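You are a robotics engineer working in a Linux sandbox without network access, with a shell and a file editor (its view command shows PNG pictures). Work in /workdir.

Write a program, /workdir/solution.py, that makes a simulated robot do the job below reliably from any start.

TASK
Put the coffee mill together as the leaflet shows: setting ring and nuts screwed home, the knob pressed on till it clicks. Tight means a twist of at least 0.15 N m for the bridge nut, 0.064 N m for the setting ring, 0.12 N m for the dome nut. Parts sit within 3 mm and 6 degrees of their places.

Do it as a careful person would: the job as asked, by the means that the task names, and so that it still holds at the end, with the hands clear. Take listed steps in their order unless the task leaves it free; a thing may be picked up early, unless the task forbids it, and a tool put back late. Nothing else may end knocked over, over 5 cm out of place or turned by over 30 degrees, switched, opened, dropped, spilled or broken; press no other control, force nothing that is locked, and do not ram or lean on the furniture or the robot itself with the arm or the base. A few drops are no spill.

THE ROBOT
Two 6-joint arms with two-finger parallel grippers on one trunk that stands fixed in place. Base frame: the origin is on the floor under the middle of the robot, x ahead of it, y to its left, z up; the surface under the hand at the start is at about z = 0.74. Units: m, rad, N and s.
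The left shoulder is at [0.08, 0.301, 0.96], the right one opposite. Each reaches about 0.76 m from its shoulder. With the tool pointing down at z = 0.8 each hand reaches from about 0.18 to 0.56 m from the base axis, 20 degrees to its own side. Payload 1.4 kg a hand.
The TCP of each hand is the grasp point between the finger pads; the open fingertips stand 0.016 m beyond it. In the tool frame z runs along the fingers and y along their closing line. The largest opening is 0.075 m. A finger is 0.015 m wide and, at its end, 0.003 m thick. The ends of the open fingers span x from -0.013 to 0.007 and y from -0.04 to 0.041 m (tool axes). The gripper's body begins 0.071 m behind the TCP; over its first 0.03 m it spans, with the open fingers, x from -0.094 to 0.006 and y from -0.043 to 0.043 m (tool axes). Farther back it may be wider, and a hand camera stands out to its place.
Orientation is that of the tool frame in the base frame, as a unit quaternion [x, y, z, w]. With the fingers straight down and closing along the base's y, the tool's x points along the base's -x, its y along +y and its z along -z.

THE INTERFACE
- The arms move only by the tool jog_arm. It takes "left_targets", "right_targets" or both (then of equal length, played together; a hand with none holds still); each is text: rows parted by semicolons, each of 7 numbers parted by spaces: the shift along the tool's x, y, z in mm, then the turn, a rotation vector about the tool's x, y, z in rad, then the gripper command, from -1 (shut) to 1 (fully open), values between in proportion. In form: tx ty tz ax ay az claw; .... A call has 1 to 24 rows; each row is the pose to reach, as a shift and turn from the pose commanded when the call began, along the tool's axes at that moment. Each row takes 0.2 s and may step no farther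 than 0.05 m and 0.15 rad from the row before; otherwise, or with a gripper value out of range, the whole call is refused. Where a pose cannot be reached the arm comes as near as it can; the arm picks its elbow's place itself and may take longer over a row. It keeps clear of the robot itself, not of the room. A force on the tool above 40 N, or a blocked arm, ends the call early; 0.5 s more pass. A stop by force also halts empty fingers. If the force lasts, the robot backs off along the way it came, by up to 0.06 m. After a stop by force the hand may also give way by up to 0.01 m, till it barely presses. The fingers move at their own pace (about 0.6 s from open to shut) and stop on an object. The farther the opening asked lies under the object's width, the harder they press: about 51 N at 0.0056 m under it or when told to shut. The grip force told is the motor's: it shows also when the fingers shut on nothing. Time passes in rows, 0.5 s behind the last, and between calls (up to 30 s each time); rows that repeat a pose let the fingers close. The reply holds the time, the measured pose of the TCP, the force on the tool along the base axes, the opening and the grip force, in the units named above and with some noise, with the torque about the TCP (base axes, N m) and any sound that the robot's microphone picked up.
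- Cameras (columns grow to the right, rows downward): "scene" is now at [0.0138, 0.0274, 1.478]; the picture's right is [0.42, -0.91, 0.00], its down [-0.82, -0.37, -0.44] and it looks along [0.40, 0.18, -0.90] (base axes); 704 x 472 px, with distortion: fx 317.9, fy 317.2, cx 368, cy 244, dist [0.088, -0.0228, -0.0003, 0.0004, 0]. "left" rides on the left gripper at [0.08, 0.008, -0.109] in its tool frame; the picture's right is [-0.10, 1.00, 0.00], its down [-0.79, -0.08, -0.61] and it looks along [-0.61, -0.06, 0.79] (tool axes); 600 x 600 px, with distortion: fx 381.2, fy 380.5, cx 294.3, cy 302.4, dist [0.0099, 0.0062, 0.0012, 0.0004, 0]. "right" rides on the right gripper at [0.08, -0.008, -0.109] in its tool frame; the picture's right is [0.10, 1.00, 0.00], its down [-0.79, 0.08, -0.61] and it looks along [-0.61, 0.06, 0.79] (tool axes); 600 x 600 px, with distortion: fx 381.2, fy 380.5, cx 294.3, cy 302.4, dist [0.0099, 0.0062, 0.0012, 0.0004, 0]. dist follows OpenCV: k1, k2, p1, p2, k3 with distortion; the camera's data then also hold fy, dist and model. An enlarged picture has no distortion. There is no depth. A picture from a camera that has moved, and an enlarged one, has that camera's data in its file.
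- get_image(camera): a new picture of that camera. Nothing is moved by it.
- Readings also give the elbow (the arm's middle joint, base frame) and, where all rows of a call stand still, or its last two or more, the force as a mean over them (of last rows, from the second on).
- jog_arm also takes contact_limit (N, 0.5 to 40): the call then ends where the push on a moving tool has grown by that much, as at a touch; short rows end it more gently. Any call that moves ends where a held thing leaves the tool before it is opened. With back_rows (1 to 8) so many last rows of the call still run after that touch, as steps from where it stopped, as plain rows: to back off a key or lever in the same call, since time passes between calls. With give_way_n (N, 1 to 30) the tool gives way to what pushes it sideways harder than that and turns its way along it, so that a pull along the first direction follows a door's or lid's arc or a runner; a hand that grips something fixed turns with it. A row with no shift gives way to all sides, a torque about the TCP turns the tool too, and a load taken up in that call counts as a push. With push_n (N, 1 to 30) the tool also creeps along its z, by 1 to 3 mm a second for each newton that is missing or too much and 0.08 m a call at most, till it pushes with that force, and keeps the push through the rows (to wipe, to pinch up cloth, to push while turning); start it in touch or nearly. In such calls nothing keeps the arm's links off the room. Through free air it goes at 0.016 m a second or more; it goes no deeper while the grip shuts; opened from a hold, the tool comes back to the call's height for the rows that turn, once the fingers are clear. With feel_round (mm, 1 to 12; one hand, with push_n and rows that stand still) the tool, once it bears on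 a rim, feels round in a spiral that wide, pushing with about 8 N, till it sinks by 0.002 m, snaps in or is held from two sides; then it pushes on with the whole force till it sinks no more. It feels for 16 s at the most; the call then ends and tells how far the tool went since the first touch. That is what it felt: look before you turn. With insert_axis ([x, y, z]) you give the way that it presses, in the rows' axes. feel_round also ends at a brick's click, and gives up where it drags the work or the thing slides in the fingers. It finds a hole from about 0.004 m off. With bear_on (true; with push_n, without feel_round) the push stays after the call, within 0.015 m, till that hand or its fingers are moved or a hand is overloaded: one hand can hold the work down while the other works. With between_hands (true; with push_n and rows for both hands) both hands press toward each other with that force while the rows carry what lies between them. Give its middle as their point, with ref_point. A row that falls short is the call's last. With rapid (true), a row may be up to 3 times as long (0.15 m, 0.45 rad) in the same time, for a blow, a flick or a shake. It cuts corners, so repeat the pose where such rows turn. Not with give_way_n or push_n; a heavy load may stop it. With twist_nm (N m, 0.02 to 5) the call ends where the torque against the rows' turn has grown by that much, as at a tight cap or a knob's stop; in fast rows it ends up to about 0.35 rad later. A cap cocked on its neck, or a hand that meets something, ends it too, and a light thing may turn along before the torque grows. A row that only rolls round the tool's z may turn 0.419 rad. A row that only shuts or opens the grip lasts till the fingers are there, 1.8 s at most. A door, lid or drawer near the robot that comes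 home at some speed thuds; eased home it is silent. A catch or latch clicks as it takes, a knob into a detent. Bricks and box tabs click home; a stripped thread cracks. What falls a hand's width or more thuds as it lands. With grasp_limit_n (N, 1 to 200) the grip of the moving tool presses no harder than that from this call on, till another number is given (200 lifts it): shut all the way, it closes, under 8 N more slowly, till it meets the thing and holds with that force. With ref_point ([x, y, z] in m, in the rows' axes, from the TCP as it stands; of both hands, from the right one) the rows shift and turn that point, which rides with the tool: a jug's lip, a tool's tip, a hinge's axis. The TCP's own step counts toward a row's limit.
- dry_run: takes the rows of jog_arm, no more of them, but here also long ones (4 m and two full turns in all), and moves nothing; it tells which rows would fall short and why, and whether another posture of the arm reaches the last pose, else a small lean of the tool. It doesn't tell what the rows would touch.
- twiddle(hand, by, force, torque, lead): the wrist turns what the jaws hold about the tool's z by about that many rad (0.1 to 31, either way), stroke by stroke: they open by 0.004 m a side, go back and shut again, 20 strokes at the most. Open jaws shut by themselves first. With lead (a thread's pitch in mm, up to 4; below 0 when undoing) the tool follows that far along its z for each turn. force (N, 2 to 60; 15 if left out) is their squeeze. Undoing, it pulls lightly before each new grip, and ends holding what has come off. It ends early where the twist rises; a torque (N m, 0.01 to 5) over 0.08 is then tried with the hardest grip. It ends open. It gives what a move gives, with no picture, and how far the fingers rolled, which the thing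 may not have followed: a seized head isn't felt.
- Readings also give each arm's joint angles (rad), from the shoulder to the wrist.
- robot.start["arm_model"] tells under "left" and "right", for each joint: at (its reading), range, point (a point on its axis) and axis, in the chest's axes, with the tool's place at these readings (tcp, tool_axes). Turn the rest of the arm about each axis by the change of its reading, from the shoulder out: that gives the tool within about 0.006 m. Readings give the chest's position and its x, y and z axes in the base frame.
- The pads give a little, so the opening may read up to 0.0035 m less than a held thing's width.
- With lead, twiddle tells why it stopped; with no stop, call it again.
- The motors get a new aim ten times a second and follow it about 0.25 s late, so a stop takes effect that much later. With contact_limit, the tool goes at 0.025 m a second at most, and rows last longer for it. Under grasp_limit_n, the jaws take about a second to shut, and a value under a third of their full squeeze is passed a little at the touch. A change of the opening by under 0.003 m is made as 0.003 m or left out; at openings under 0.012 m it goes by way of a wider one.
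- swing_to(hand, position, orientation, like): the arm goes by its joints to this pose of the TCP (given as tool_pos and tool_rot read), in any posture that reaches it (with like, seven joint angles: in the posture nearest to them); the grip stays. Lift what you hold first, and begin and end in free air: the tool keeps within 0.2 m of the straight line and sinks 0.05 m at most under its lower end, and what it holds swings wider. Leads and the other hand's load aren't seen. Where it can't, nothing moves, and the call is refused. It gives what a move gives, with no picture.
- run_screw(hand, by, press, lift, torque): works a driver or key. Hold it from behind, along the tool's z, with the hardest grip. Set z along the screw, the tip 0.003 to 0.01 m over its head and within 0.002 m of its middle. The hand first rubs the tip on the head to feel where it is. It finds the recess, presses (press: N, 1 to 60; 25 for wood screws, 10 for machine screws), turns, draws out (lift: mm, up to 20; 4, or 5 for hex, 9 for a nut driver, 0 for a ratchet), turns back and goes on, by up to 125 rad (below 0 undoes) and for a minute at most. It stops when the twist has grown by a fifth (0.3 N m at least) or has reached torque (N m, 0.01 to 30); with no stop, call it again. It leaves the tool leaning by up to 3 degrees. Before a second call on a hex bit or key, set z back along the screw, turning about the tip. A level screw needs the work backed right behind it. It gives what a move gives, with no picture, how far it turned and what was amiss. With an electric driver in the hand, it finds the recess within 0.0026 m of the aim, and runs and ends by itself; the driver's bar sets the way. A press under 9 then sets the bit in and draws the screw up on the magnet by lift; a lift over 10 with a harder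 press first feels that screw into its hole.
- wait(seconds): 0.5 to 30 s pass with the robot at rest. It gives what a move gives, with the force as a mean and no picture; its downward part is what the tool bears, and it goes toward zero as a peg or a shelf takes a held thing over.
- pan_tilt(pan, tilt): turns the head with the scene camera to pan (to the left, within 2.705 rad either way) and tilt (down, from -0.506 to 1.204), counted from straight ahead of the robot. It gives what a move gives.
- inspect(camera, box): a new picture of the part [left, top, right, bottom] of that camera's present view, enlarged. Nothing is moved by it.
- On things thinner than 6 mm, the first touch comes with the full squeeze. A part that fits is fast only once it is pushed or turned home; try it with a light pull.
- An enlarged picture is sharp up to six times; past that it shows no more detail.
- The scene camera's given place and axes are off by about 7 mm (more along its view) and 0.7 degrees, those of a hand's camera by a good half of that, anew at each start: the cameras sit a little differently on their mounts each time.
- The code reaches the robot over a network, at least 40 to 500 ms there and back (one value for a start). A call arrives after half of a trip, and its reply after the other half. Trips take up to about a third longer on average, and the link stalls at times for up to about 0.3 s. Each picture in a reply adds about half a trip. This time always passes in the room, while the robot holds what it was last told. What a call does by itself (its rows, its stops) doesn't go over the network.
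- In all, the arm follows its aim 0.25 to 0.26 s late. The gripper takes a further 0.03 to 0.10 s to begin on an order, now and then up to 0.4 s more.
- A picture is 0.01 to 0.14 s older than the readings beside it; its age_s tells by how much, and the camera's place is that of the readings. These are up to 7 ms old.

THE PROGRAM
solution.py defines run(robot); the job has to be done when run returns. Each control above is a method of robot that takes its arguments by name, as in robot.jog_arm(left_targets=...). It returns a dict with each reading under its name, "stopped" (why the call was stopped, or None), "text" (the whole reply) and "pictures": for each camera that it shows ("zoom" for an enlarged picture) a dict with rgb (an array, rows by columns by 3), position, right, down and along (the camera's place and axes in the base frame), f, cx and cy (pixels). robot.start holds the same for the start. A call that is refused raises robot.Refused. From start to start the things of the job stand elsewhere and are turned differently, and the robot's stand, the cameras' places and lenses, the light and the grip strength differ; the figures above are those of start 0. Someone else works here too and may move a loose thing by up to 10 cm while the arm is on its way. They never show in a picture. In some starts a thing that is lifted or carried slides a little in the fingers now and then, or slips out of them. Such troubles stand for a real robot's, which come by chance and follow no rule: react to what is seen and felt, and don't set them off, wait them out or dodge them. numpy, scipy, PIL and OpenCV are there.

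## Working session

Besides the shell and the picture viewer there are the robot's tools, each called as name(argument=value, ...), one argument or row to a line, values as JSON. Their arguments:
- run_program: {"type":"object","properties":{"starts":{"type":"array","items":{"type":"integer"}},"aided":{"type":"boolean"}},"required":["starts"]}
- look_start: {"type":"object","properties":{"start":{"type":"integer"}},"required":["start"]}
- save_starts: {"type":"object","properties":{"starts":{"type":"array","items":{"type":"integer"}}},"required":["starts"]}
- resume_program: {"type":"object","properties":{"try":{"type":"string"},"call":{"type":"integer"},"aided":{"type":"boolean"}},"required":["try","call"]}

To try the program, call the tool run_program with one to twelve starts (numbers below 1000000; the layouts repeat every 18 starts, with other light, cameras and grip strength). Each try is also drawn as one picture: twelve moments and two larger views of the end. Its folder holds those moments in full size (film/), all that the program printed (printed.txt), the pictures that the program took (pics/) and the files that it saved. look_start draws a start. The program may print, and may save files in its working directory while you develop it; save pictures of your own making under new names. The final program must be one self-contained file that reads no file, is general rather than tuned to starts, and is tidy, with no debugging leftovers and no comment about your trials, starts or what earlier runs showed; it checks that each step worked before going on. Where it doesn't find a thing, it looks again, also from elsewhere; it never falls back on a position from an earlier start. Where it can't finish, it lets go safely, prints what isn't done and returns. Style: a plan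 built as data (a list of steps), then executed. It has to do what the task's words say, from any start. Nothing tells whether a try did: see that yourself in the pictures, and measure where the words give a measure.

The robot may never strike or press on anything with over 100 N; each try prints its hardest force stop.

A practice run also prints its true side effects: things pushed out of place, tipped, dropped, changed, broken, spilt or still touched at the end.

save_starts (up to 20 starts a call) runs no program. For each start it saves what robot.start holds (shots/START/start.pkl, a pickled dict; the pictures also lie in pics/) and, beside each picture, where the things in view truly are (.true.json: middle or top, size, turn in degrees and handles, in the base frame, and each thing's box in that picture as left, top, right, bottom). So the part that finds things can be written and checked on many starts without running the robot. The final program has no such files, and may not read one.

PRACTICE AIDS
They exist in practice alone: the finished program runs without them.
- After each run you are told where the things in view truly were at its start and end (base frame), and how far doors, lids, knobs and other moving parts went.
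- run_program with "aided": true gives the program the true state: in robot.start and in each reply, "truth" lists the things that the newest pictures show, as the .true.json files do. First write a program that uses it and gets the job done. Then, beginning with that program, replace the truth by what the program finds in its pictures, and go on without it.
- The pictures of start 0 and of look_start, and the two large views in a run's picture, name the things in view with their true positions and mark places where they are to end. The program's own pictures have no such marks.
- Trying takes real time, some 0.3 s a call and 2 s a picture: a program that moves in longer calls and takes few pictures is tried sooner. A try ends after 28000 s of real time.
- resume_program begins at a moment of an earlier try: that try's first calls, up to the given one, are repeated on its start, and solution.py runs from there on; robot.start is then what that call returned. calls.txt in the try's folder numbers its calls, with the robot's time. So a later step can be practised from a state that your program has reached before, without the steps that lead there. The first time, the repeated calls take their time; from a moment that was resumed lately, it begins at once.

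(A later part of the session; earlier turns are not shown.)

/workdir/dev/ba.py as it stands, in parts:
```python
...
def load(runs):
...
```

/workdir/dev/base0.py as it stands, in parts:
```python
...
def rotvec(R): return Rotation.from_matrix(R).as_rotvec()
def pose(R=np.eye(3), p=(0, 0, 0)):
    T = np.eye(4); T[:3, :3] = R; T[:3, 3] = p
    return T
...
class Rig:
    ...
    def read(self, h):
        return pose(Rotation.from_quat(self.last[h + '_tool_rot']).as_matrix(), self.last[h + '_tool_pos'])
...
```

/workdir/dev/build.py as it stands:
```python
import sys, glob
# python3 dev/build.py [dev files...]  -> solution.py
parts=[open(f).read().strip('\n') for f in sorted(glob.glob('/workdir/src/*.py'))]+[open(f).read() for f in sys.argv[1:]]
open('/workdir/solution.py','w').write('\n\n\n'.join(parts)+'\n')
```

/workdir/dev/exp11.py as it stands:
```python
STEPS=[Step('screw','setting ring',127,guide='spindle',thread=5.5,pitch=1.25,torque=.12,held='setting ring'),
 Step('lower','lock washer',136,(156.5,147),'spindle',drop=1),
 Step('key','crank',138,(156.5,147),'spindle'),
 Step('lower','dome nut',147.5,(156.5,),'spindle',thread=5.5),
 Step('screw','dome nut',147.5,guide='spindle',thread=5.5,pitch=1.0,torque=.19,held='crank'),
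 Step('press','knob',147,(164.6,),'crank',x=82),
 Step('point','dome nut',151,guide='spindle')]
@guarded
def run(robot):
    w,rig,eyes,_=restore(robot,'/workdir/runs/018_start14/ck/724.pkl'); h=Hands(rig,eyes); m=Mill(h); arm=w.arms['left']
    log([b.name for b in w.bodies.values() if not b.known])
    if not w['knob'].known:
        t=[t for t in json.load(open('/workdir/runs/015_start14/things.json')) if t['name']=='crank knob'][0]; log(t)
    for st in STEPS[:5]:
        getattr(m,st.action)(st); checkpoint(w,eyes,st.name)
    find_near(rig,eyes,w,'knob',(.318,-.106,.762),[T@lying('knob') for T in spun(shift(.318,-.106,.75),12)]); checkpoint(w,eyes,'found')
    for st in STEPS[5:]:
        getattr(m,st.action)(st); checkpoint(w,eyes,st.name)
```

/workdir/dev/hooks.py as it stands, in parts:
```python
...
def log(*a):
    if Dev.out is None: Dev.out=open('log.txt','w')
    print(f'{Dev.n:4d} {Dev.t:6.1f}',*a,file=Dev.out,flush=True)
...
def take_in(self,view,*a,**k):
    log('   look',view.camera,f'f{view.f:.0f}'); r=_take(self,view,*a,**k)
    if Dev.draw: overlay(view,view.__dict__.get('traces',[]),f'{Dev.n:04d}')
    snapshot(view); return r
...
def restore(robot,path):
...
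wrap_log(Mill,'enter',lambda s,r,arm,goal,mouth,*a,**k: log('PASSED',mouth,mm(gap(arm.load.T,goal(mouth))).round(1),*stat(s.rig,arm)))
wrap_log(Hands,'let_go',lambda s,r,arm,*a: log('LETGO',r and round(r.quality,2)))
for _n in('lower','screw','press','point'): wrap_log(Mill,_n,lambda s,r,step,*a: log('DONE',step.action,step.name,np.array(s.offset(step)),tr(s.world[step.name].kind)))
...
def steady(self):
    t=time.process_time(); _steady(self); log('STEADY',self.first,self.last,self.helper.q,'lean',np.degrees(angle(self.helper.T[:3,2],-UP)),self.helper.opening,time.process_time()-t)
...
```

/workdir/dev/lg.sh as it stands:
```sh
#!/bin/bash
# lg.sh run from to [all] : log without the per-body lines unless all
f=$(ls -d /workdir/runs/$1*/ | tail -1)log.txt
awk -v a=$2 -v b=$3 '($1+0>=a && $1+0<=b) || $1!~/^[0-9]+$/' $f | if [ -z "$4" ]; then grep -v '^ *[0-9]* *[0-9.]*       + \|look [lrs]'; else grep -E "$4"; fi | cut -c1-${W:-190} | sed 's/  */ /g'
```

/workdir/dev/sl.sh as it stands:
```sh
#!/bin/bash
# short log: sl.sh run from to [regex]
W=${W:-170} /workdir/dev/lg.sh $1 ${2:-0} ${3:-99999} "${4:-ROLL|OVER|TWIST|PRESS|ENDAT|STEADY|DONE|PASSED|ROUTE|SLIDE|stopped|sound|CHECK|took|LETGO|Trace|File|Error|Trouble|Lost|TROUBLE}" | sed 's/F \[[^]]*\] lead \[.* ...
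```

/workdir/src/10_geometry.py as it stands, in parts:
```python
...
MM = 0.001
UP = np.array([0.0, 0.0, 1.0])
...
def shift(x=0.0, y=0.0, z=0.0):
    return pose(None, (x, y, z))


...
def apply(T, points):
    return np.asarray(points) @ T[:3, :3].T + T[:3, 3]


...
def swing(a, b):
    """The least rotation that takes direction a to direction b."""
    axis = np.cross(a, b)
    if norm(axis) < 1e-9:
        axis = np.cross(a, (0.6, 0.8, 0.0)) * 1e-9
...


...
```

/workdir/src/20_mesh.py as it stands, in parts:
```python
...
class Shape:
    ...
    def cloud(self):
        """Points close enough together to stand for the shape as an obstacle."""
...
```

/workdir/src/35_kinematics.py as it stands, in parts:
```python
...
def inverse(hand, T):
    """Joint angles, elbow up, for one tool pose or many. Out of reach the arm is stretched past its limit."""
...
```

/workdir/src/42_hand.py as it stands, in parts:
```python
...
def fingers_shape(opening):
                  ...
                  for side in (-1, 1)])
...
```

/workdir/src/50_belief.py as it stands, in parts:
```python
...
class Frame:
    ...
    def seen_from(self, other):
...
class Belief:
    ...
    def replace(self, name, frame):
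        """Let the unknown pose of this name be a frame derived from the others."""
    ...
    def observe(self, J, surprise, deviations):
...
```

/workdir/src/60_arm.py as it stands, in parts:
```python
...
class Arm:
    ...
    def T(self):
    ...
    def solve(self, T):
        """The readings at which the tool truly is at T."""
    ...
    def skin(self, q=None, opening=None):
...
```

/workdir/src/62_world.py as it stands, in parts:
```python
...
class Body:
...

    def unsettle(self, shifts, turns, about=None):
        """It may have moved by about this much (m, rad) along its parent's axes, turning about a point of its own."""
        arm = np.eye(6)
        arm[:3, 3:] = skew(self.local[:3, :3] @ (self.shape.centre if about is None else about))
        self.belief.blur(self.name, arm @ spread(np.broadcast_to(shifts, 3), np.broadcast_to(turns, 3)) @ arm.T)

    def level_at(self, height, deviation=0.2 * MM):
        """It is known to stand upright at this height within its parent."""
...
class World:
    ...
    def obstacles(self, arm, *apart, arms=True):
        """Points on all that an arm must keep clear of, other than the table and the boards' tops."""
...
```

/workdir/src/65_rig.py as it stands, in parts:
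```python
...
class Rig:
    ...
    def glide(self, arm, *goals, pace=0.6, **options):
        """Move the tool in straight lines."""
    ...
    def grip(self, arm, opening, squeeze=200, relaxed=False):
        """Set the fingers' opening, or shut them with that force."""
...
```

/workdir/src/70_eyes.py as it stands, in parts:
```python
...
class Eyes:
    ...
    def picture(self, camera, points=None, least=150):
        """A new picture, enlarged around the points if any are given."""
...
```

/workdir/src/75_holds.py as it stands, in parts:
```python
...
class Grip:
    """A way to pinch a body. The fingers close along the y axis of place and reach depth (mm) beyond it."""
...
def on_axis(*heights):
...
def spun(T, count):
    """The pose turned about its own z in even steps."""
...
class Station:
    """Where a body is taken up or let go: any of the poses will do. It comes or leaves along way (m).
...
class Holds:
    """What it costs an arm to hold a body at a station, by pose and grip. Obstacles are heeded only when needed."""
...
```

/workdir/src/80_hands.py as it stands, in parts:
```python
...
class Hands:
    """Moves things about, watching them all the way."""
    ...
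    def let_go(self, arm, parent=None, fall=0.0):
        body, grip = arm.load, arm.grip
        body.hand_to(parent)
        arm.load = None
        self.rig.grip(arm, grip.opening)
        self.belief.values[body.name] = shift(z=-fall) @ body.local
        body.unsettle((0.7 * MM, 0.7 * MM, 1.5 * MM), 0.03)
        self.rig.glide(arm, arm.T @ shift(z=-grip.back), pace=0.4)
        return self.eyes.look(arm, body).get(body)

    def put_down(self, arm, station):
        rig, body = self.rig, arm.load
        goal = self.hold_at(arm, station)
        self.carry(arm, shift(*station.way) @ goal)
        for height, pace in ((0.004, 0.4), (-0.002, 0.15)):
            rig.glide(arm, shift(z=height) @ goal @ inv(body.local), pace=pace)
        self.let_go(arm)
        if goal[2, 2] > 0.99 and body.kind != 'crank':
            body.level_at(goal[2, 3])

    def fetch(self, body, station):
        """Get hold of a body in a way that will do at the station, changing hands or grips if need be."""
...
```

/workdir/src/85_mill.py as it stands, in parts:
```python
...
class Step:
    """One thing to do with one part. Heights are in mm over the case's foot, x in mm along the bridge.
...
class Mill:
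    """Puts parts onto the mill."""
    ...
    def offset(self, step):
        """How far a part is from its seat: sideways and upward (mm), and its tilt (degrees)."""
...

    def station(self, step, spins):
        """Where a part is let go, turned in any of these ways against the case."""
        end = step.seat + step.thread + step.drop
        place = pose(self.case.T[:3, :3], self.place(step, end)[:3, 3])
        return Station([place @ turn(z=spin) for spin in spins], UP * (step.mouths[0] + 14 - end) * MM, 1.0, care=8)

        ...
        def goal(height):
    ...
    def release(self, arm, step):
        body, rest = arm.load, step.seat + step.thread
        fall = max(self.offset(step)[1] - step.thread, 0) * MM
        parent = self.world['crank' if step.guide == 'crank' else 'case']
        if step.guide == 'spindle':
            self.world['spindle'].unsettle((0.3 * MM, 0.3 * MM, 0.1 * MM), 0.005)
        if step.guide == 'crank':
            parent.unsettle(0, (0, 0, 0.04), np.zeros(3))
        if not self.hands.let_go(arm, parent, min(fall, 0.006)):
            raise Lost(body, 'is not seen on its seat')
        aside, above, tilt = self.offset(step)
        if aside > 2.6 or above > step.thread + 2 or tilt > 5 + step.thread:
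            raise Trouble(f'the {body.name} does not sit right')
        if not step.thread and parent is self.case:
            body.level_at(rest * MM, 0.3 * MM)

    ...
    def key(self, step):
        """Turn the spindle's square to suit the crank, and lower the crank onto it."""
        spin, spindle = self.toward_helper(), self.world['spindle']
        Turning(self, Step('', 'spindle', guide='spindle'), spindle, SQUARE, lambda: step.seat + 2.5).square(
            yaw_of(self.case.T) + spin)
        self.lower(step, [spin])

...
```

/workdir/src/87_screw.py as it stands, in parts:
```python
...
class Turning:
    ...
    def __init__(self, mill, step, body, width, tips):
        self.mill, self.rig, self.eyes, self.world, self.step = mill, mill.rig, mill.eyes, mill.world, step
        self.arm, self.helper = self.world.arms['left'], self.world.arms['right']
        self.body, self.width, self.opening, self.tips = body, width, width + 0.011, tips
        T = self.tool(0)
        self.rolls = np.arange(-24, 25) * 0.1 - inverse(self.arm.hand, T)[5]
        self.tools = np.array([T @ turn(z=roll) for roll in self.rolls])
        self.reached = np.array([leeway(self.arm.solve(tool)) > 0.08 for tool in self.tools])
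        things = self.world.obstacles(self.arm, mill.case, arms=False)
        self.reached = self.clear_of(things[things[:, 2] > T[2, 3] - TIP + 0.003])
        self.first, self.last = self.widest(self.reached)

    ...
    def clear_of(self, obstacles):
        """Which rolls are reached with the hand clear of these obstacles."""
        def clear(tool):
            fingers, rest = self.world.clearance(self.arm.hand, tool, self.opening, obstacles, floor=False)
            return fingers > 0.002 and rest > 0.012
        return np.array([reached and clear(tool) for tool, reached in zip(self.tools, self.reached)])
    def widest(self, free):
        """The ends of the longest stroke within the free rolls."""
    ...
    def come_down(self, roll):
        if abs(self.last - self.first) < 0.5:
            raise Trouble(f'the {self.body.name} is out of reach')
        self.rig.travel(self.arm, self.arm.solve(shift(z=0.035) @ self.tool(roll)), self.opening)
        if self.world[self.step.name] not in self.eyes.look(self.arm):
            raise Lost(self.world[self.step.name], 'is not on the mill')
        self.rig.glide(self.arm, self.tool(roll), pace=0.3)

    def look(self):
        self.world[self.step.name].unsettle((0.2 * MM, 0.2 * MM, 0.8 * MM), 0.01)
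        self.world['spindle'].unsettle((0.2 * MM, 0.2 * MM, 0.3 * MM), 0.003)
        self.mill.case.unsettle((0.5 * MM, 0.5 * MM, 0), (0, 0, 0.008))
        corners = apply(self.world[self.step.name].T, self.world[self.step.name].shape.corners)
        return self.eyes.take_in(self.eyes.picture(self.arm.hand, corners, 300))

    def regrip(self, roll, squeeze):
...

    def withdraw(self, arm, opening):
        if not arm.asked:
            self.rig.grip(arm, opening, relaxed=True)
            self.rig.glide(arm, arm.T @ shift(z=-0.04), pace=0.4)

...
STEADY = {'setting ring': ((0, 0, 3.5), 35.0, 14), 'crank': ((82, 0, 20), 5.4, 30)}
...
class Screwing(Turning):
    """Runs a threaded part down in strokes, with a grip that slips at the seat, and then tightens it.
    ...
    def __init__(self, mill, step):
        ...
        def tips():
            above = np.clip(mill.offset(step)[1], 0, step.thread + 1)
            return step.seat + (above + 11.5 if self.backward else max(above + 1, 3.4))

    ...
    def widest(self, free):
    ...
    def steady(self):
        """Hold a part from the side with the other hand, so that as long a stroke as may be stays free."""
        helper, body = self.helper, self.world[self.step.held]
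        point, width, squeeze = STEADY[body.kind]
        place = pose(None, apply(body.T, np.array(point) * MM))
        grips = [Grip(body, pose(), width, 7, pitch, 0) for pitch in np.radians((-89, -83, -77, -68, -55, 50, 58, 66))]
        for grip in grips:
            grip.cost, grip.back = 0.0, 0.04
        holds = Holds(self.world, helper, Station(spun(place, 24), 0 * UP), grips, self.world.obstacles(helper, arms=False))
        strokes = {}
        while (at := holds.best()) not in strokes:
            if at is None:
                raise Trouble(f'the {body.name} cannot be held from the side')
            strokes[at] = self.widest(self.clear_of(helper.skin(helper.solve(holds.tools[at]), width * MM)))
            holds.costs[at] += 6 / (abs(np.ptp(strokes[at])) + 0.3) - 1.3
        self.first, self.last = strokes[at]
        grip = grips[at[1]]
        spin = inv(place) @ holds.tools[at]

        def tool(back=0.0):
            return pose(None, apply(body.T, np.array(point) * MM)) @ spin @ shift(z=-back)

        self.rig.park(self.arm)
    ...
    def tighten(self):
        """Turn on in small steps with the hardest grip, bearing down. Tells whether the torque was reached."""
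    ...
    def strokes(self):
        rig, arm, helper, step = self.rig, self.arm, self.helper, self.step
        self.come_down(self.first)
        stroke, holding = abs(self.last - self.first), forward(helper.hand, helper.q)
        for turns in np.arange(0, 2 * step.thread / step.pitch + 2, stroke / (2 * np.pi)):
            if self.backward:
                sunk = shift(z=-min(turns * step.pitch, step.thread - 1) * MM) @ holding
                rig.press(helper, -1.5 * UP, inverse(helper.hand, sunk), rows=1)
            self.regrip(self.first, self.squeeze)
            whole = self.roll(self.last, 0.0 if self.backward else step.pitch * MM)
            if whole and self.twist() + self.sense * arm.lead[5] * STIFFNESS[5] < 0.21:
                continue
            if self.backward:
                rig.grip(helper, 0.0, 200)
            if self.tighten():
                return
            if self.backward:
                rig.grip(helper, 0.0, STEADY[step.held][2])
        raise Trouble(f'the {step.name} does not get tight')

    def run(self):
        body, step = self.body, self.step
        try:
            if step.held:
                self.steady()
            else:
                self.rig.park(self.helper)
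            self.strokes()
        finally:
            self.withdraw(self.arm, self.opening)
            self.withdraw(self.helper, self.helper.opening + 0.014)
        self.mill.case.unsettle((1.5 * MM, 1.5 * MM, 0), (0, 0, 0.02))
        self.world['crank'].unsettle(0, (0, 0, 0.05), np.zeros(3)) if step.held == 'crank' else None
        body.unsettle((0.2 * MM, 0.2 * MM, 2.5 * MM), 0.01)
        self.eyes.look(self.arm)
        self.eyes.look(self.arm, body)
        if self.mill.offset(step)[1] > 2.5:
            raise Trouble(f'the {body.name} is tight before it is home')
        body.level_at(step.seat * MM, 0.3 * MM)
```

```bash
cd /workdir; python3 - <<'E'
p='/workdir/src/85_mill.py'; s=open(p).read()
s=s.replace('''    def station(self, step, spins):''','''    def on_axis(self, step, play):
        """A part is on its step's axis, wherever it was thought to be. Along it, it may have moved by about play (m)."""
        body = self.world[step.name]
        body.unsettle((0.5 * MM, 0.5 * MM, play), (0.02, 0.02, 0), np.zeros(3))
        frame = body.frame().seen_from(self.world[step.guide].frame() @ shift(step.x * MM))
        self.world.belief.observe(frame.J[[0, 1, 3, 4]], np.r_[-frame.T[:2, 3], rotvec(swing(frame.T[:3, 2], UP))[:2]],
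                                  (0.3 * MM, 0.3 * MM, 0.012, 0.012))

    def station(self, step, spins):''')
s=s.replace('''        if not self.hands.let_go(arm, parent, min(fall, 0.006)):
''','''        self.hands.let_go(arm, parent, min(fall, 0.006))
        self.on_axis(step, 1.5 * MM)
        if body not in self.eyes.look(arm, body):
''')
s=s.replace("Step('', 'spindle', guide='spindle')","Step('', 'setting ring', guide='spindle')")
open(p,'w').write(s)
p='/workdir/src/80_hands.py'; s=open(p).read()
s=s.replace("        return self.eyes.look(arm, body).get(body)\n","")
s=s.replace("            body.level_at(goal[2, 3])\n","            body.level_at(goal[2, 3])\n        self.eyes.look(arm, body)\n")
open(p,'w').write(s)
p='/workdir/src/87_screw.py'; s=open(p).read()
s=s.replace("""    def look(self):
        self.world[self.step.name].unsettle((0.2 * MM, 0.2 * MM, 0.8 * MM), 0.01)
        self.world['spindle'].unsettle((0.2 * MM, 0.2 * MM, 0.3 * MM), 0.003)
        self.mill.case.unsettle((0.5 * MM, 0.5 * MM, 0), (0, 0, 0.008))
        corners = apply(self.world[self.step.name].T, self.world[self.step.name].shape.corners)
        return self.eyes.take_in(self.eyes.picture(self.arm.hand, corners, 300))
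""","""    def look(self):
        body = self.world[self.step.name]
        self.mill.on_axis(self.step, 0.8 * MM)
        self.mill.case.unsettle((0.5 * MM, 0.5 * MM, 0), (0, 0, 0.008))
        self.eyes.take_in(self.eyes.picture(self.arm.hand, apply(body.T, body.shape.corners), 300))
""")
s=s.replace("""            if self.backward:
                rig.grip(helper, 0.0, 200)
            if self.tighten():
                return
            if self.backward:
                rig.grip(helper, 0.0, STEADY[step.held][2])
""","""            if self.tighten():
                return
            if self.backward:
                rig.grip(helper, 0.0, min(rig.reply[helper.hand + '_grasp_force'] + 6, 26))
""")
s=s.replace("""        self.world['crank'].unsettle(0, (0, 0, 0.05), np.zeros(3)) if step.held == 'crank' else None
        body.unsettle((0.2 * MM, 0.2 * MM, 2.5 * MM), 0.01)
""","""        if step.held == 'crank':
            self.world['crank'].unsettle(0, (0, 0, 0.05), np.zeros(3))
        self.mill.on_axis(step, 1.5 * MM)
""")
open(p,'w').write(s)
p='/workdir/dev/hooks.py'; s=open(p).read()
s=s.replace("log('LETGO',r and round(r.quality,2))","log('LETGO')")
open(p,'w').write(s)
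E
sed -i 's/torque=.12,held/torque=.115,held/' dev/exp11.py
python3 dev/build.py dev/hooks.py dev/surv.py dev/exp11.py && python3 -c "import solution"
```

```text
(no output)
```

resume_program(
  try="018_start14",
  call=724,
  aided=true,
)

```text
start 14: the program ran to its end; ended at 1700 s after 212 calls; force stops 1, the hardest at 40 N; side effects: mill nut0 is still touched; picture: runs/022_start14/film.png
truly, at the start (base frame, m): mill case middle [0.307, 0.142, 0.804], turned -108.0 degrees; grounds drawer middle [0.404, 0.56, 0.77], turned 150.0 degrees; ring burr middle [0.45, 0.431, 0.759], turned -123.0 degrees; burr spindle middle [0.344, 0.369, 0.802], turned -119.0 degrees; mill funnel middle [0.271, 0.476, 0.768], turned -90.0 degrees; bearing bridge middle [0.289, 0.338, 0.763], turned -90.0 degrees; spindle bush middle [0.475, -0.077, 0.757], turned -106.0 degrees; thrust washer middle [0.454, -0.152, 0.76], turned -106.0 degrees; lock washer middle [0.39, -0.054, 0.76], turned -106.0 degrees; mill crank middle [0.359, -0.167, 0.772], turned -106.0 degrees; bridge nut middle [0.228, 0.398, 0.755], turned -27.0 degrees; setting ring middle [0.413, -0.2, 0.754], turned 130.0 degrees; dome nut middle [0.263, -0.094, 0.758], turned 11.0 degrees; crank knob middle [0.318, -0.106, 0.762], turned 146.0 degrees; burr parts board middle [0.355, 0.4, 0.749], turned -90.0 degrees; crank parts board middle [0.361, -0.141, 0.752], turned -106.0 degrees
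truly, at the end (base frame, m): mill case middle [0.311, 0.144, 0.804], turned -109.0 degrees; grounds drawer middle [0.404, 0.56, 0.77], turned 150.0 degrees; ring burr middle [0.31, 0.144, 0.811], turned -138.0 degrees; burr spindle middle [0.311, 0.144, 0.845], turned -7.0 degrees; mill funnel middle [0.311, 0.144, 0.83], turned -154.0 degrees; bearing bridge middle [0.311, 0.143, 0.852], turned -110.0 degrees; spindle bush middle [0.311, 0.144, 0.857], turned -120.0 degrees; thrust washer middle [0.311, 0.144, 0.866], turned -97.0 degrees; lock washer middle [0.39, -0.054, 0.76], turned -106.0 degrees; mill crank middle [0.358, -0.167, 0.772], turned -106.0 degrees; bridge nut middle [0.294, 0.096, 0.862], turned -139.0 degrees; bridge nut middle [0.328, 0.192, 0.862], turned 46.0 degrees; setting ring middle [0.311, 0.144, 0.872], turned -37.0 degrees; crank knob middle [0.318, -0.106, 0.762], turned 146.0 degrees; crank parts board middle [0.361, -0.141, 0.752], turned -106.0 degrees; burr parts board middle [0.355, 0.4, 0.749], turned -90.0 degrees
    ~~~~~~~~~~~~~~~~~~~~~~~~^^
  File "solution.py", line 2022, in run
    raise Trouble(f'the {body.name} is tight before it is home')
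<run_path>.Trouble: the setting ring is tight before it is home

936 cpu 16 t 1699.2
```

```bash
cd /workdir; dev/sl.sh 022 0 1000 'OVER|stopped|STEADY' | cut -c1-110 | awk 'NR%2==1 || /stopped/' | tail -16; dev/sl.sh 022 900 1000 'TWIST|settle'; W=150 dev/lg.sh 022 930 1000 'setting|spindle|case' | head
```

```text
 735 1434.5 STEADY -0.11570972562105458 -1.5157097256210545 [ 1.1 0.56 2.41 -1.33 0.07 0.04] lean 82.692679182
 758 1465.7 OVER [0.29 5.03 0.87] [[(877, -93.0)], [(845, 6.0)], [(804, -109.0)]]
 778 1492.7 OVER [0.27 4.56 0.91] [[(876, -95.0)], [(845, -172.0)], [(804, -109.0)]]
 798 1519.4 OVER [0.25 4.04 0.79] [[(875, -97.0)], [(845, 8.0)], [(804, -109.0)]]
 817 1545.2 OVER [0.04 3.65 0.14] [[(875, -99.0)], [(845, -174.0)], [(804, -109.0)]]
 841 1576.0 OVER [0. 3.66 0.01] [[(874, -104.0)], [(845, 5.0)], [(804, -109.0)]]
 860 1601.9 OVER [0. 3.67 0. ] [[(873, -104.0)], [(845, -173.0)], [(804, -109.0)]]
 881 1629.4 OVER [0. 3.68 0. ] [[(873, -105.0)], [(845, 7.0)], [(804, -109.0)]]
 903 1658.0 OVER [0. 3.7 0. ] [[(872, -105.0)], [(845, -173.0)], [(804, -109.0)]]
 926 1687.6 OVER [0. 3.7 0. ] [[(872, -37.0)], [(845, -7.0)], [(804, -109.0)]]
 902 1656.8 settle True 4 [ 6.7 -3.2 2. -0.4 -1.6 -0.7] -> [ 0.1 0.8 0.9 0.1 -0.2 -0.2]
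 904 1660.6 TWIST 0.05 Mz -0.12 l6 -11 0.0048 58.7
 912 1670.2 settle True 3 [ 6.1 -3. 1.3 -0.4 -1.6 -0.5] -> [-0.5 1.2 -0.9 -0.2 0.3 -0.1]
 914 1674.0 TWIST 0.21 Mz -0.28 l6 -24 0.005 57.9
 925 1686.4 settle False 7 [ 8.7 -1.3 1.5 -0.1 -2. -0.4] -> [ 1.3 -0.1 0.1 0. -0.3 0. ]
 927 1688.7 TWIST 0.15 Mz -0.22 l6 -15 0.0058 58.1
 928 1689.9 TWIST 0.2 Mz -0.27 l6 -29 0.0058 57.6
 935 1699.2 + case n 62 q0.64 s 1.0 mv [-0.2 -1.6 -0.3 0.3 0.2 -0.1] err -1.3 -0.1 0.6 tilt 0.1/0 yaw -0.6
 935 1699.2 + setting ring n208 q0.76 s 1.5 mv [ 0.4 0.1 -1.1 -0.8 -0.2 -0.2] err -2.3 -0.2 2.0 tilt 0.5/0
 935 1699.2 + spindle n 78 q0.50 s 2.5 mv [-0.3 0.4 -0.7 0.2 -0.5 0.2] err -2.0 -0.2 -1.0 tilt 0.3/0
 936 1699.2 + case n 24 q0.56 s 0.7 mv [ 0.1 -0.1 -0.2 0.1 0.1 -0.2] err -1.3 -0.3 0.6 tilt 0.1/0 yaw -1.1
 936 1699.2 + setting ring n208 q0.55 s 1.3 mv [-0.1 -0.1 -0.3 -0.1 -0.1 -0. ] err -2.6 -0.1 1.6 tilt 0.7/0
 936 1699.2 + spindle n 86 q0.47 s 6.1 mv [-0. 0.3 -0.2 0. -0.5 0.4] err -2.3 -0.5 -1.0 tilt 0.3/0
<run_path>.Trouble: the setting ring is tight before it is home
```

```bash
cd /workdir; ls runs/022_start14/film | tail -4; cat dev/mont.py
```

```text
08_1002s.png
09_1234s.png
10_1443s.png
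11_1700s.png
import sys
from PIL import Image, ImageDraw
def mont(files,out,cols=4,size=400):
    ims=[Image.open(f).convert('RGB') for f in files]
    h=int(size*max(i.size[1]/i.size[0] for i in ims)); rows=(len(ims)+cols-1)//cols
    o=Image.new('RGB',(cols*size,rows*h))
    for k,(f,im) in enumerate(zip(files,ims)):
        im=im.resize((size,int(size*im.size[1]/im.size[0])),Image.LANCZOS); ImageDraw.Draw(im).text((3,3),f.split('/')[-1][:-4],fill=(255,255,0))
        o.paste(im,((k%cols)*size,(k//cols)*h))
    o.save(out)
if __name__=='__main__': mont(sys.argv[3:],'/tmp/m.png',int(sys.argv[1]),int(sys.argv[2]))
```

```bash
cd /workdir; ls runs/022_start14/ov | tr '\n' ' '; grep -h "setting ring" runs/022*/log.txt | grep ' n[ 0-9]* q' | awk '{print $1,$3,$6,$7,$8,$(NF-4),$(NF-3),$(NF-2)}' | tr '\n' ';'; f=$(ls runs/022_start14/ov/09[01]*.jpg | head -1); python3 dev/mont.py 2 500 $f runs/022_start14/film/11_1700s.png
```

```text
0728.jpg 0732.jpg 0734.jpg 0737.jpg 0740.jpg 0754.jpg 0764.jpg 0774.jpg 0784.jpg 0794.jpg 0804.jpg 0813.jpg 0823.jpg 0833.jpg 0847.jpg 0857.jpg 0866.jpg 0876.jpg 0887.jpg 0898.jpg 0909.jpg 0918.jpg 0935.jpg 0936.jpg 728 + n 85 q0.53 -1.0 0.5 -1.2;732 + n 73 q0.52 -1.0 0.4 -1.1;734 + n 67 q0.60 -1.1 0.6 -1.2;737 + n158 q0.59 s -0.1 0.6 -1.2;740 + n112 q0.48 s -0.7 0.3 -1.2;754 + n118 q0.45 s -0.8 0.2 -1.4;764 + n108 q0.41 s -0.8 1.0 -0.7;774 + n126 q0.43 s -0.7 1.0 -0.8;784 + n130 q0.42 s -0.9 1.0 -1.1;794 + n118 q0.43 s -0.7 1.1 -0.3;804 + n120 q0.41 s -0.8 0.8 -0.7;813 - n132 q0.38 s -0.6 0.8 -0.8;823 - n125 q0.38 s -0.3 1.1 0.2;833 - n119 q0.36 s -0.4 1.0 0.3;847 - n130 q0.38 s -0.6 0.9 0.3;857 - n125 q0.38 s -0.5 1.0 1.3;866 - n137 q0.38 s -0.6 0.7 1.3;876 - n135 q0.31 s -0.9 0.6 1.3;887 - n115 q0.37 s -0.7 0.5 1.3;898 - n131 q0.29 s -0.6 0.8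 2.3;909 - n136 q0.34 s -0.6 0.8 2.3;918 - n141 q0.26 s -0.5 1.0 2.3;935 + n208 q0.76 s -2.3 -0.2 2.0;936 + n208 q0.55 s -2.6 -0.1 1.6;
```

View /tmp/m.png

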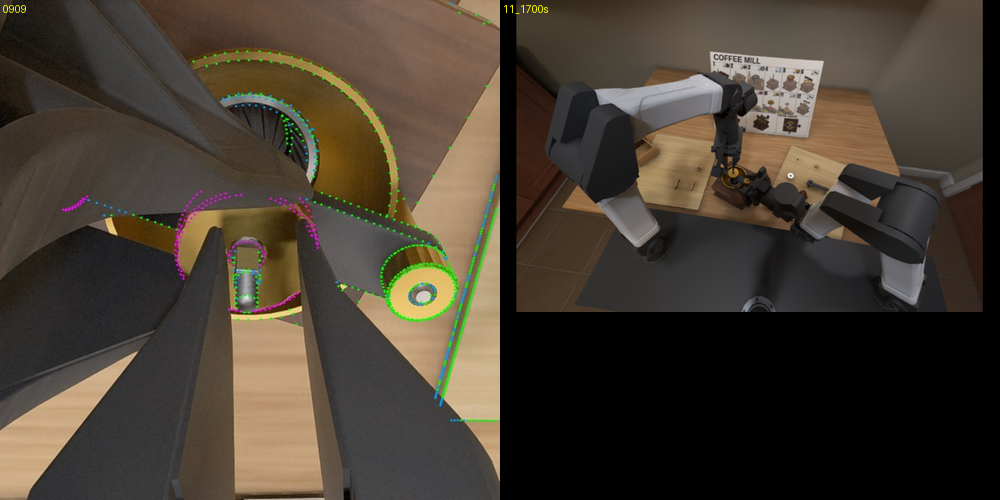

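```bash
cd /workdir; cat dev/common.py; cat > /tmp/a.py <<'E'
exec(open('/workdir/dev/common.py').read())
c=pickle.load(open('runs/022_start14/calls.pkl','rb'))
for x,y in zip(c,c[1:]):
    if 895<=x['n']<=913:
        r=x.get('reply',{}); q,aim=y['before']['left']
        print(x['n'],x['name'][:3],len(x['args'].get('left_targets','').split(';')),r.get('left_tool_pos'),r.get('left_force'),q.round(3),((inverse('left',aim)-q)*1e3).round(0),r.get('left_width'),r.get('right_force'))
E
python3 /tmp/a.py | sed 's/  */ /g'
```

```text
import pickle, glob, json, sys, time
for _f in sorted(glob.glob('/workdir/src/*.py')): exec(compile(open(_f).read(),_f,'exec'))
np.set_printoptions(precision=2, suppress=True, linewidth=200)
895 jog 2 [0.3065, 0.1385, 0.899] [1.8, -0.9, -1.5] [-0.42 0.07 2.08 0.99 0.03 -1.91] [-1. -1. 0. -2. 0. -2.] 0.0048 [-0.1, -0.2, 3.4]
896 jog 1 [0.303, 0.1399, 0.8985] [0.9, -0.2, 0.0] [-0.42 0.07 2.08 1. 0.03 -1.91] [ 0. -3. 2. -19. 0. -1.] 0.0168 [0.0, -0.5, 3.5]
897 jog 9 [0.3023, 0.1427, 0.8962] [-3.2, 1.3, -1.0] [-0.48 0.27 1.86 1.04 0.02 -0.58] [ -1. 6. -15. -18. -8. 18.] 0.0168 [0.0, -0.4, 2.9]
898 ins 1 None None [-0.48 0.27 1.86 1.03 0.02 -0.58] [ -2. 9. -17. -17. -8. 17.] None None
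899 jog 1 [0.3059, 0.1403, 0.8985] [2.9, -0.9, -2.0] [-0.48 0.27 1.85 1.03 0.02 -0.57] [ -1. -10. -15. -25. -10. 16.] 0.0168 [0.4, 0.0, 3.2]
900 jog 1 [0.3069, 0.1391, 0.8981] [0.2, 0.8, -0.1] [-0.48 0.27 1.85 1.03 0.03 -0.57] [ 4. -9. -2. -31. -9. 4.] 0.0168 [1.1, -0.5, 4.2]
901 jog 1 [0.3081, 0.1397, 0.8983] [-1.4, 0.2, -1.8] [-0.48 0.27 1.85 1.02 0.03 -0.57] [ 3. -11. -6. -32. -16. 7.] 0.0168 [0.4, 0.0, 3.7]
902 jog 1 [0.3097, 0.1399, 0.8978] [1.0, -0.5, -0.1] [-0.48 0.27 1.85 1.02 0.02 -0.57] [ 6. -7. -4. -30. -12. 9.] 0.0168 [1.1, 0.0, 3.1]
903 jog 1 [0.3093, 0.1402, 0.898] [-1.0, -0.1, -0.2] [-0.48 0.27 1.85 1.02 0.02 -0.57] [ 7. -8. -2. -34. -11. 7.] 0.0048 [-0.5, -0.6, 4.1]
904 jog 9 [0.3068, 0.1385, 0.899] [3.7, -2.2, -1.2] [-0.42 0.07 2.08 0.99 0.03 -1.91] [ -0. -14. 6. -7. -11. -11.] 0.0048 [0.7, -0.4, 3.8]
905 jog 1 [0.3067, 0.1386, 0.899] [4.6, -1.9, -1.4] [-0.42 0.07 2.08 0.99 0.03 -1.91] [ 0. -14. 6. -7. -10. -11.] 0.0048 [0.2, -0.6, 3.5]
906 jog 2 [0.3063, 0.1383, 0.8988] [1.1, -0.7, -0.1] [-0.42 0.07 2.08 0.98 0.03 -1.91] [ 1. 0. -1. 1. -1. -1.] 0.0048 [-0.2, 0.6, 3.0]
907 jog 1 [0.3026, 0.1401, 0.8985] [0.9, 0.0, -0.1] [-0.42 0.07 2.08 1. 0.03 -1.91] [ 1. 1. -2. -16. -1. 1.] 0.0166 [0.4, -0.4, 3.1]
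908 jog 9 [0.3029, 0.1426, 0.897] [-3.6, 2.4, -1.8] [-0.48 0.27 1.86 1.04 0.02 -0.57] [ -2. 7. -12. -19. -9. 15.] 0.0168 [0.7, 0.0, 3.9]
909 ins 1 None None [-0.48 0.27 1.86 1.04 0.02 -0.57] [ -2. 8. -13. -19. -9. 15.] None None
910 jog 1 [0.3049, 0.1401, 0.8979] [-0.4, 1.6, -2.3] [-0.48 0.27 1.85 1.03 0.02 -0.57] [ -1. -11. -14. -27. -14. 13.] 0.0168 [1.0, -1.0, 3.1]
911 jog 1 [0.3073, 0.1393, 0.8975] [1.1, -0.3, -1.6] [-0.48 0.27 1.85 1.02 0.02 -0.57] [ 5. -14. -15. -28. -16. 6.] 0.0168 [0.9, 0.1, 3.2]
912 jog 1 [0.3103, 0.1393, 0.8997] [-2.2, 1.8, -1.7] [-0.48 0.27 1.84 1.02 0.01 -0.57] [ 8. -13. -11. -27. -11. 10.] 0.0168 [0.0, -0.2, 3.9]
913 jog 1 [0.3103, 0.1405, 0.8998] [-0.3, 0.2, -0.1] [-0.48 0.27 1.84 1.02 0.01 -0.57] [ 6. -12. -11. -30. -9. 6.] 0.0048 [0.9, -0.3, 3.6]
```

```bash
cd /workdir; python3 - <<'E'
p='/workdir/src/85_mill.py'; s=open(p).read()
s=s.replace('''        self.world.belief.observe(frame.J[[0, 1, 3, 4]], np.r_[-frame.T[:2, 3], rotvec(swing(frame.T[:3, 2], UP))[:2]],
                                  (0.3 * MM, 0.3 * MM, 0.012, 0.012))
''','''        self.world.belief.observe(frame.J[[0, 1, 3, 4]], np.r_[-frame.T[:2, 3], rotvec(swing(frame.T[:3, 2], UP))[:2]],
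                                  [0.35 * MM] * 2 + [min(0.015, 0.5 * MM / body.shape.high[2])] * 2)
        if step.guide == 'spindle':
            self.on_axis(Step('', 'spindle'), 0.1 * MM)
''')
s=s.replace("lambda: step.seat + 2.5","lambda: step.seat + 3")
open(p,'w').write(s)
p='/workdir/src/87_screw.py'; s=open(p).read()
s=s.replace("width, width + 0.011, tips","width, width + 0.010, tips")
s=s.replace("(above + 11.5 if self.backward else","(max(above + 11.5, 14) if self.backward else")
s=s.replace("Grip(body, pose(), width, 7, pitch, 0)","Grip(body, pose(), width, 6, pitch, 0)")
s=s.replace("""        holds = Holds(self.world, helper, Station(spun(place, 24), 0 * UP), grips, self.world.obstacles(helper, arms=False))
""","""        station = Station(spun(place, 36), -UP * (self.step.thread + 2) * MM * self.backward)
        holds = Holds(self.world, helper, station, grips, self.world.obstacles(helper, body, arms=False))
""")
s=s.replace("""            strokes[at] = self.widest(self.clear_of(helper.skin(helper.solve(holds.tools[at]), width * MM)))
""","""            hand = np.vstack([apply(holds.tools[at], fingers), helper.skin(helper.solve(holds.tools[at]), width * MM)])
            strokes[at] = self.widest(self.clear_of(hand))
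""")
s=s.replace("        strokes = {}\n","        strokes, fingers = {}, fingers_shape(width * MM).cloud()\n")
s=s.replace("return fingers > 0.002 and rest > 0.012","return fingers > 0.0025 and rest > 0.012")
s=s.replace("""STIFFNESS[5] < 0.21:
                continue
""","""STIFFNESS[5] < 0.21:
                self.body.sink(np.clip(self.mill.offset(step)[1], 0, step.pitch * stroke / (2 * np.pi)) * MM)
                continue
""")
s=s.replace("""        self.eyes.look(self.arm)
        self.eyes.look(self.arm, body)
        if self.mill.offset(step)[1] > 2.5:""","""        self.eyes.look(self.arm)
        self.eyes.look(self.arm, body)
        if self.mill.offset(step)[1] > 3:""")
s=s.replace("""    def withdraw(self, arm, opening):
        if not arm.asked:
            self.rig.grip(arm, opening, relaxed=True)
            self.rig.glide(arm, arm.T @ shift(z=-0.04), pace=0.4)""","""    def withdraw(self, arm, opening):
        if not arm.asked:
            self.rig.grip(arm, opening, relaxed=True)
            self.rig.glide(arm, shift(z=0.01) @ arm.T @ shift(z=-0.012), shift(z=0.012) @ arm.T @ shift(z=-0.035), pace=0.4)""")
open(p,'w').write(s)
p='/workdir/src/62_world.py'; s=open(p).read()
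s=s.replace('''    def unsettle(self''','''    def sink(self, by):
        self.belief.values[self.name] = shift(z=-by) @ self.local

    def unsettle(self''')
open(p,'w').write(s)
p='/workdir/src/80_hands.py'; s=open(p).read()
s=s.replace("        self.belief.values[body.name] = shift(z=-fall) @ body.local\n","        body.sink(fall)\n")
open(p,'w').write(s)
E
cat /tmp/t.py 2>/dev/null | head -20
cat > /tmp/t.py <<'E'
exec(open('/workdir/dev/common.py').read()); exec(open('/workdir/dev/hooks.py').read())
import types,os; os.chdir('/tmp')
robot=types.SimpleNamespace(start=None,Refused=Exception)
w,rig,eyes,_=restore(robot,'/workdir/runs/018_start14/ck/724.pkl'); m=Mill(Hands(rig,eyes))
s=Screwing(m,Step('screw','setting ring',127,guide='spindle',thread=5.5,pitch=1.25,torque=.12,held='setting ring'))
def park(arm): raise SystemExit(print(s.first,s.last))
rig.park=park; s.steady()
E
time python3 /tmp/t.py
```

```text
exec(open('/workdir/solution.py').read())
class R:
    start=None; Refused=Exception
class Stop(Exception): pass
w,rig,eyes,_=restore(R(),'/workdir/runs/018_start14/ck/724.pkl'); h=Hands(rig,eyes); m=Mill(h)
s=Screwing(m,Step('screw','setting ring',127.5,guide='spindle',thread=5.5,torque=.13,held='setting ring')); print(s.first,s.last)
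rig.park=lambda a:None
def tv(arm,q,o=None): print(q,np.degrees(angle(forward('right',q)[:3,2],-UP)),forward('right',q)[:3,2],s.first,s.last,time.process_time()); raise Stop
rig.travel=tv
try: s.steady()
except Stop: pass
helper=w.arms['right']; body=w['setting ring']; place=pose(None,apply(body.T,(0,0,.0025)))
grips=[Grip(body,pose(),35,7,p,0) for p in np.radians((50,58,66))]
for g in grips: g.cost,g.back=0,.04
H=Holds(w,helper,Station(spun(place,24),0*UP),grips,w.obstacles(helper,arms=False))
for at in zip(*np.nonzero(np.isfinite(H.costs))):
    c=H.costs[at]; H.check(at); T=H.tools[at]
    print(at[0]*15,at[1],round(c,1),round(H.costs[at],1),np.array(w.clearance('right',T,.049,H.obstacles,False))*1e3,np.ptp(s.widest(s.clear_of(helper.skin(helper.solve(T),.035)))).round(1),end=' | ')
-0.21570972562105456 -1.5157097256210545
real	0m5.661s
user	0m5.796s
sys	0m0.080s
```

```bash
cd /workdir; sed -i 's/self.world.obstacles(helper, body, arms=False))/self.world.obstacles(helper, arms=False))/' src/87_screw.py; python3 dev/build.py dev/hooks.py dev/surv.py dev/exp11.py && python3 -c "import solution"
```

```text
(no output)
```

resume_program(
  try="018_start14",
  call=724,
  aided=true,
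)

```text
start 14: the program ran to its end; ended at 1862 s after 346 calls; force stops 0; side effects: none; picture: runs/023_start14/film.png
truly, at the start (base frame, m): mill case middle [0.307, 0.142, 0.804], turned -108.0 degrees; grounds drawer middle [0.404, 0.56, 0.77], turned 150.0 degrees; ring burr middle [0.45, 0.431, 0.759], turned -123.0 degrees; burr spindle middle [0.344, 0.369, 0.802], turned -119.0 degrees; mill funnel middle [0.271, 0.476, 0.768], turned -90.0 degrees; bearing bridge middle [0.289, 0.338, 0.763], turned -90.0 degrees; spindle bush middle [0.475, -0.077, 0.757], turned -106.0 degrees; thrust washer middle [0.454, -0.152, 0.76], turned -106.0 degrees; lock washer middle [0.39, -0.054, 0.76], turned -106.0 degrees; mill crank middle [0.359, -0.167, 0.772], turned -106.0 degrees; bridge nut middle [0.228, 0.398, 0.755], turned -27.0 degrees; setting ring middle [0.413, -0.2, 0.754], turned 130.0 degrees; dome nut middle [0.263, -0.094, 0.758], turned 11.0 degrees; crank knob middle [0.318, -0.106, 0.762], turned 146.0 degrees; burr parts board middle [0.355, 0.4, 0.749], turned -90.0 degrees; crank parts board middle [0.361, -0.141, 0.752], turned -106.0 degrees
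truly, at the end (base frame, m): mill case middle [0.311, 0.144, 0.804], turned -109.0 degrees; grounds drawer middle [0.404, 0.56, 0.77], turned 150.0 degrees; ring burr middle [0.311, 0.144, 0.811], turned -138.0 degrees; burr spindle middle [0.311, 0.143, 0.845], turned -6.0 degrees; mill funnel middle [0.311, 0.144, 0.83], turned -154.0 degrees; bearing bridge middle [0.311, 0.143, 0.852], turned -110.0 degrees; lock washer middle [0.31, 0.143, 0.885], turned -134.0 degrees; mill crank middle [0.358, -0.167, 0.772], turned -106.0 degrees; bridge nut middle [0.294, 0.096, 0.862], turned -139.0 degrees; bridge nut middle [0.328, 0.192, 0.862], turned 46.0 degrees; setting ring middle [0.311, 0.143, 0.872], turned -36.0 degrees; dome nut middle [0.263, -0.094, 0.758], turned 11.0 degrees; crank knob middle [0.318, -0.106, 0.762], turned 146.0 degrees; burr parts board middle [0.355, 0.4, 0.749], turned -90.0 degrees; crank parts board middle [0.361, -0.141, 0.752], turned -106.0 degrees; mill leaflet middle [0.685, 0.101, 0.873], turned -88.0 degrees
elf.release(arm, step)
    ~~~~~~~~~~~~^^^^^^^^^^^
  File "solution.py", line 1746, in release
    raise Lost(body, 'is not seen on its seat')
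<run_path>.Lost: the lock washer is not seen on its seat

1070 cpu 32 t 1861.8
```

```bash
cd /workdir; dev/sl.sh 023 0 1100 'DONE|ROUTE|took|LINED|PASSED|SLIDE|LETGO|CHECK'; dev/sl.sh 023 880 1000 'TWIST' | tail -5; W=150 dev/lg.sh 023 1040 1100 'lock washer|spindle' | grep err; python3 dev/mont.py 3 400 $(ls runs/023_start14/ov/10[4-7]*.jpg | tail -3)
```

```text
 935 1702.9 DONE screw setting ring [0.25 0.59 0.24] [([0.311, 0.144, 0.872], -36.0, 0)]
 935 1702.9 CHECKPOINT 935 setting ring
 935 1702.9 ROUTE lock washer left lean 10 direct [-0.67 0.97 1.28 0.87 0.17 -1.7 ] 1.3s
 961 1748.2 took lock washer 0.0221 34.3 [-1. 0. 1. -0.1 -0. 0. ]
 965 1756.6 SLIDE? lock washer
 967 1759.3 SLIDE? lock washer
 998 1788.9 LINED lock washer [ 1.4 0.8 0.3 0.4 -0.7 0. ] z 158.7
1030 1820.0 LINED lock washer [ 2.7 0.3 -0. 0.2 -0.7 0. ] z 159.0
1031 1822.0 PASSED 156.5 [ 9.4 -1.9 2.1 -0.3 -2. 0. ] Mz -0.03 l6 3 0.0215 31.4
1041 1830.9 SLIDE? lock washer
1064 1853.5 LINED lock washer [ 3.7 -0.8 0.4 -0.2 -0.8 0. ] z 149.1
1065 1855.5 PASSED 147 [ 4.9 0. 2.2 -0. -1.2 0. ] Mz 0.02 l6 4 0.0213 30.6
1067 1857.2 SLIDE? lock washer
1069 1861.8 LETGO
 895 1653.4 TWIST 0.02 Mz -0.09 l6 -2 0.0048 58.1
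 906 1667.5 TWIST 0.02 Mz -0.09 l6 0 0.0048 58.5
 917 1681.9 TWIST 0.22 Mz -0.29 l6 -19 0.005 57.6
 926 1692.3 TWIST 0.17 Mz -0.24 l6 -18 0.0061 57.8
 927 1693.5 TWIST 0.19 Mz -0.26 l6 -29 0.0061 57.6
1041 1830.9 + spindle n 81 q0.41 s 0.4 mv [-0. 0.1 -0. -0. -0.1 -0. ] err -0.7 1.5 -1.1 tilt 0.3/1
1041 1830.9 + lock washer n206 q0.73 s 2.4 mv [ 0.1 0.4 -0.3 -11. 2.6 0.4] err -0.2 0.9 -4.3 tilt 7.8/2
1049 1838.7 + lock washer n200 q0.72 s 0.2 mv [ 0. 0.1 -0.1 -2. 0.8 -0. ] err -0.6 0.5 -4.4 tilt 0.5/6
1049 1838.7 + spindle n 46 q0.46 s 0.7 mv [ 0.1 -0.1 -0. 0.1 0.1 0.1] err -0.6 1.5 -1.1 tilt 0.3/1
1057 1846.0 + lock washer n188 q0.75 s 3.6 mv [ 0. 0.2 -2.7 -1. 0.8 0.1] err -0.8 0.6 -3.6 tilt 1.4/2
1057 1846.0 - spindle n 41 q0.34 s 1.4 mv [ 0. -0.1 -0.1 0.1 0.1 0.2] err -0.6 1.5 -1.2 tilt 0.3/1
1067 1857.2 + lock washer n177 q0.85 s 2.5 mv [-0.1 0.2 -3.9 -7.4 -0.2 0.7] err -0.8 1.2 -0.1 tilt 3.1/8
1067 1857.2 - spindle n 60 q0.33 s 2.7 mv [-0. 0. 0. -0.1 -0.1 -0.2] err 0.4 1.5 -1.2 tilt 0.3/1
1070 1861.8 - lock washer n223 q0.38 s 4.0 mv [-0.5 -0.6 4. 0.1 0. 0.1] err -0.6 1.6 -3.5 tilt 0.5/39
1070 1861.8 + spindle n 64 q0.45 s 3.8 mv [ 0.2 -0.1 -0. -0.6 -0.1 0. ] err -1.4 1.4 -1.1 tilt 0.5/0
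```

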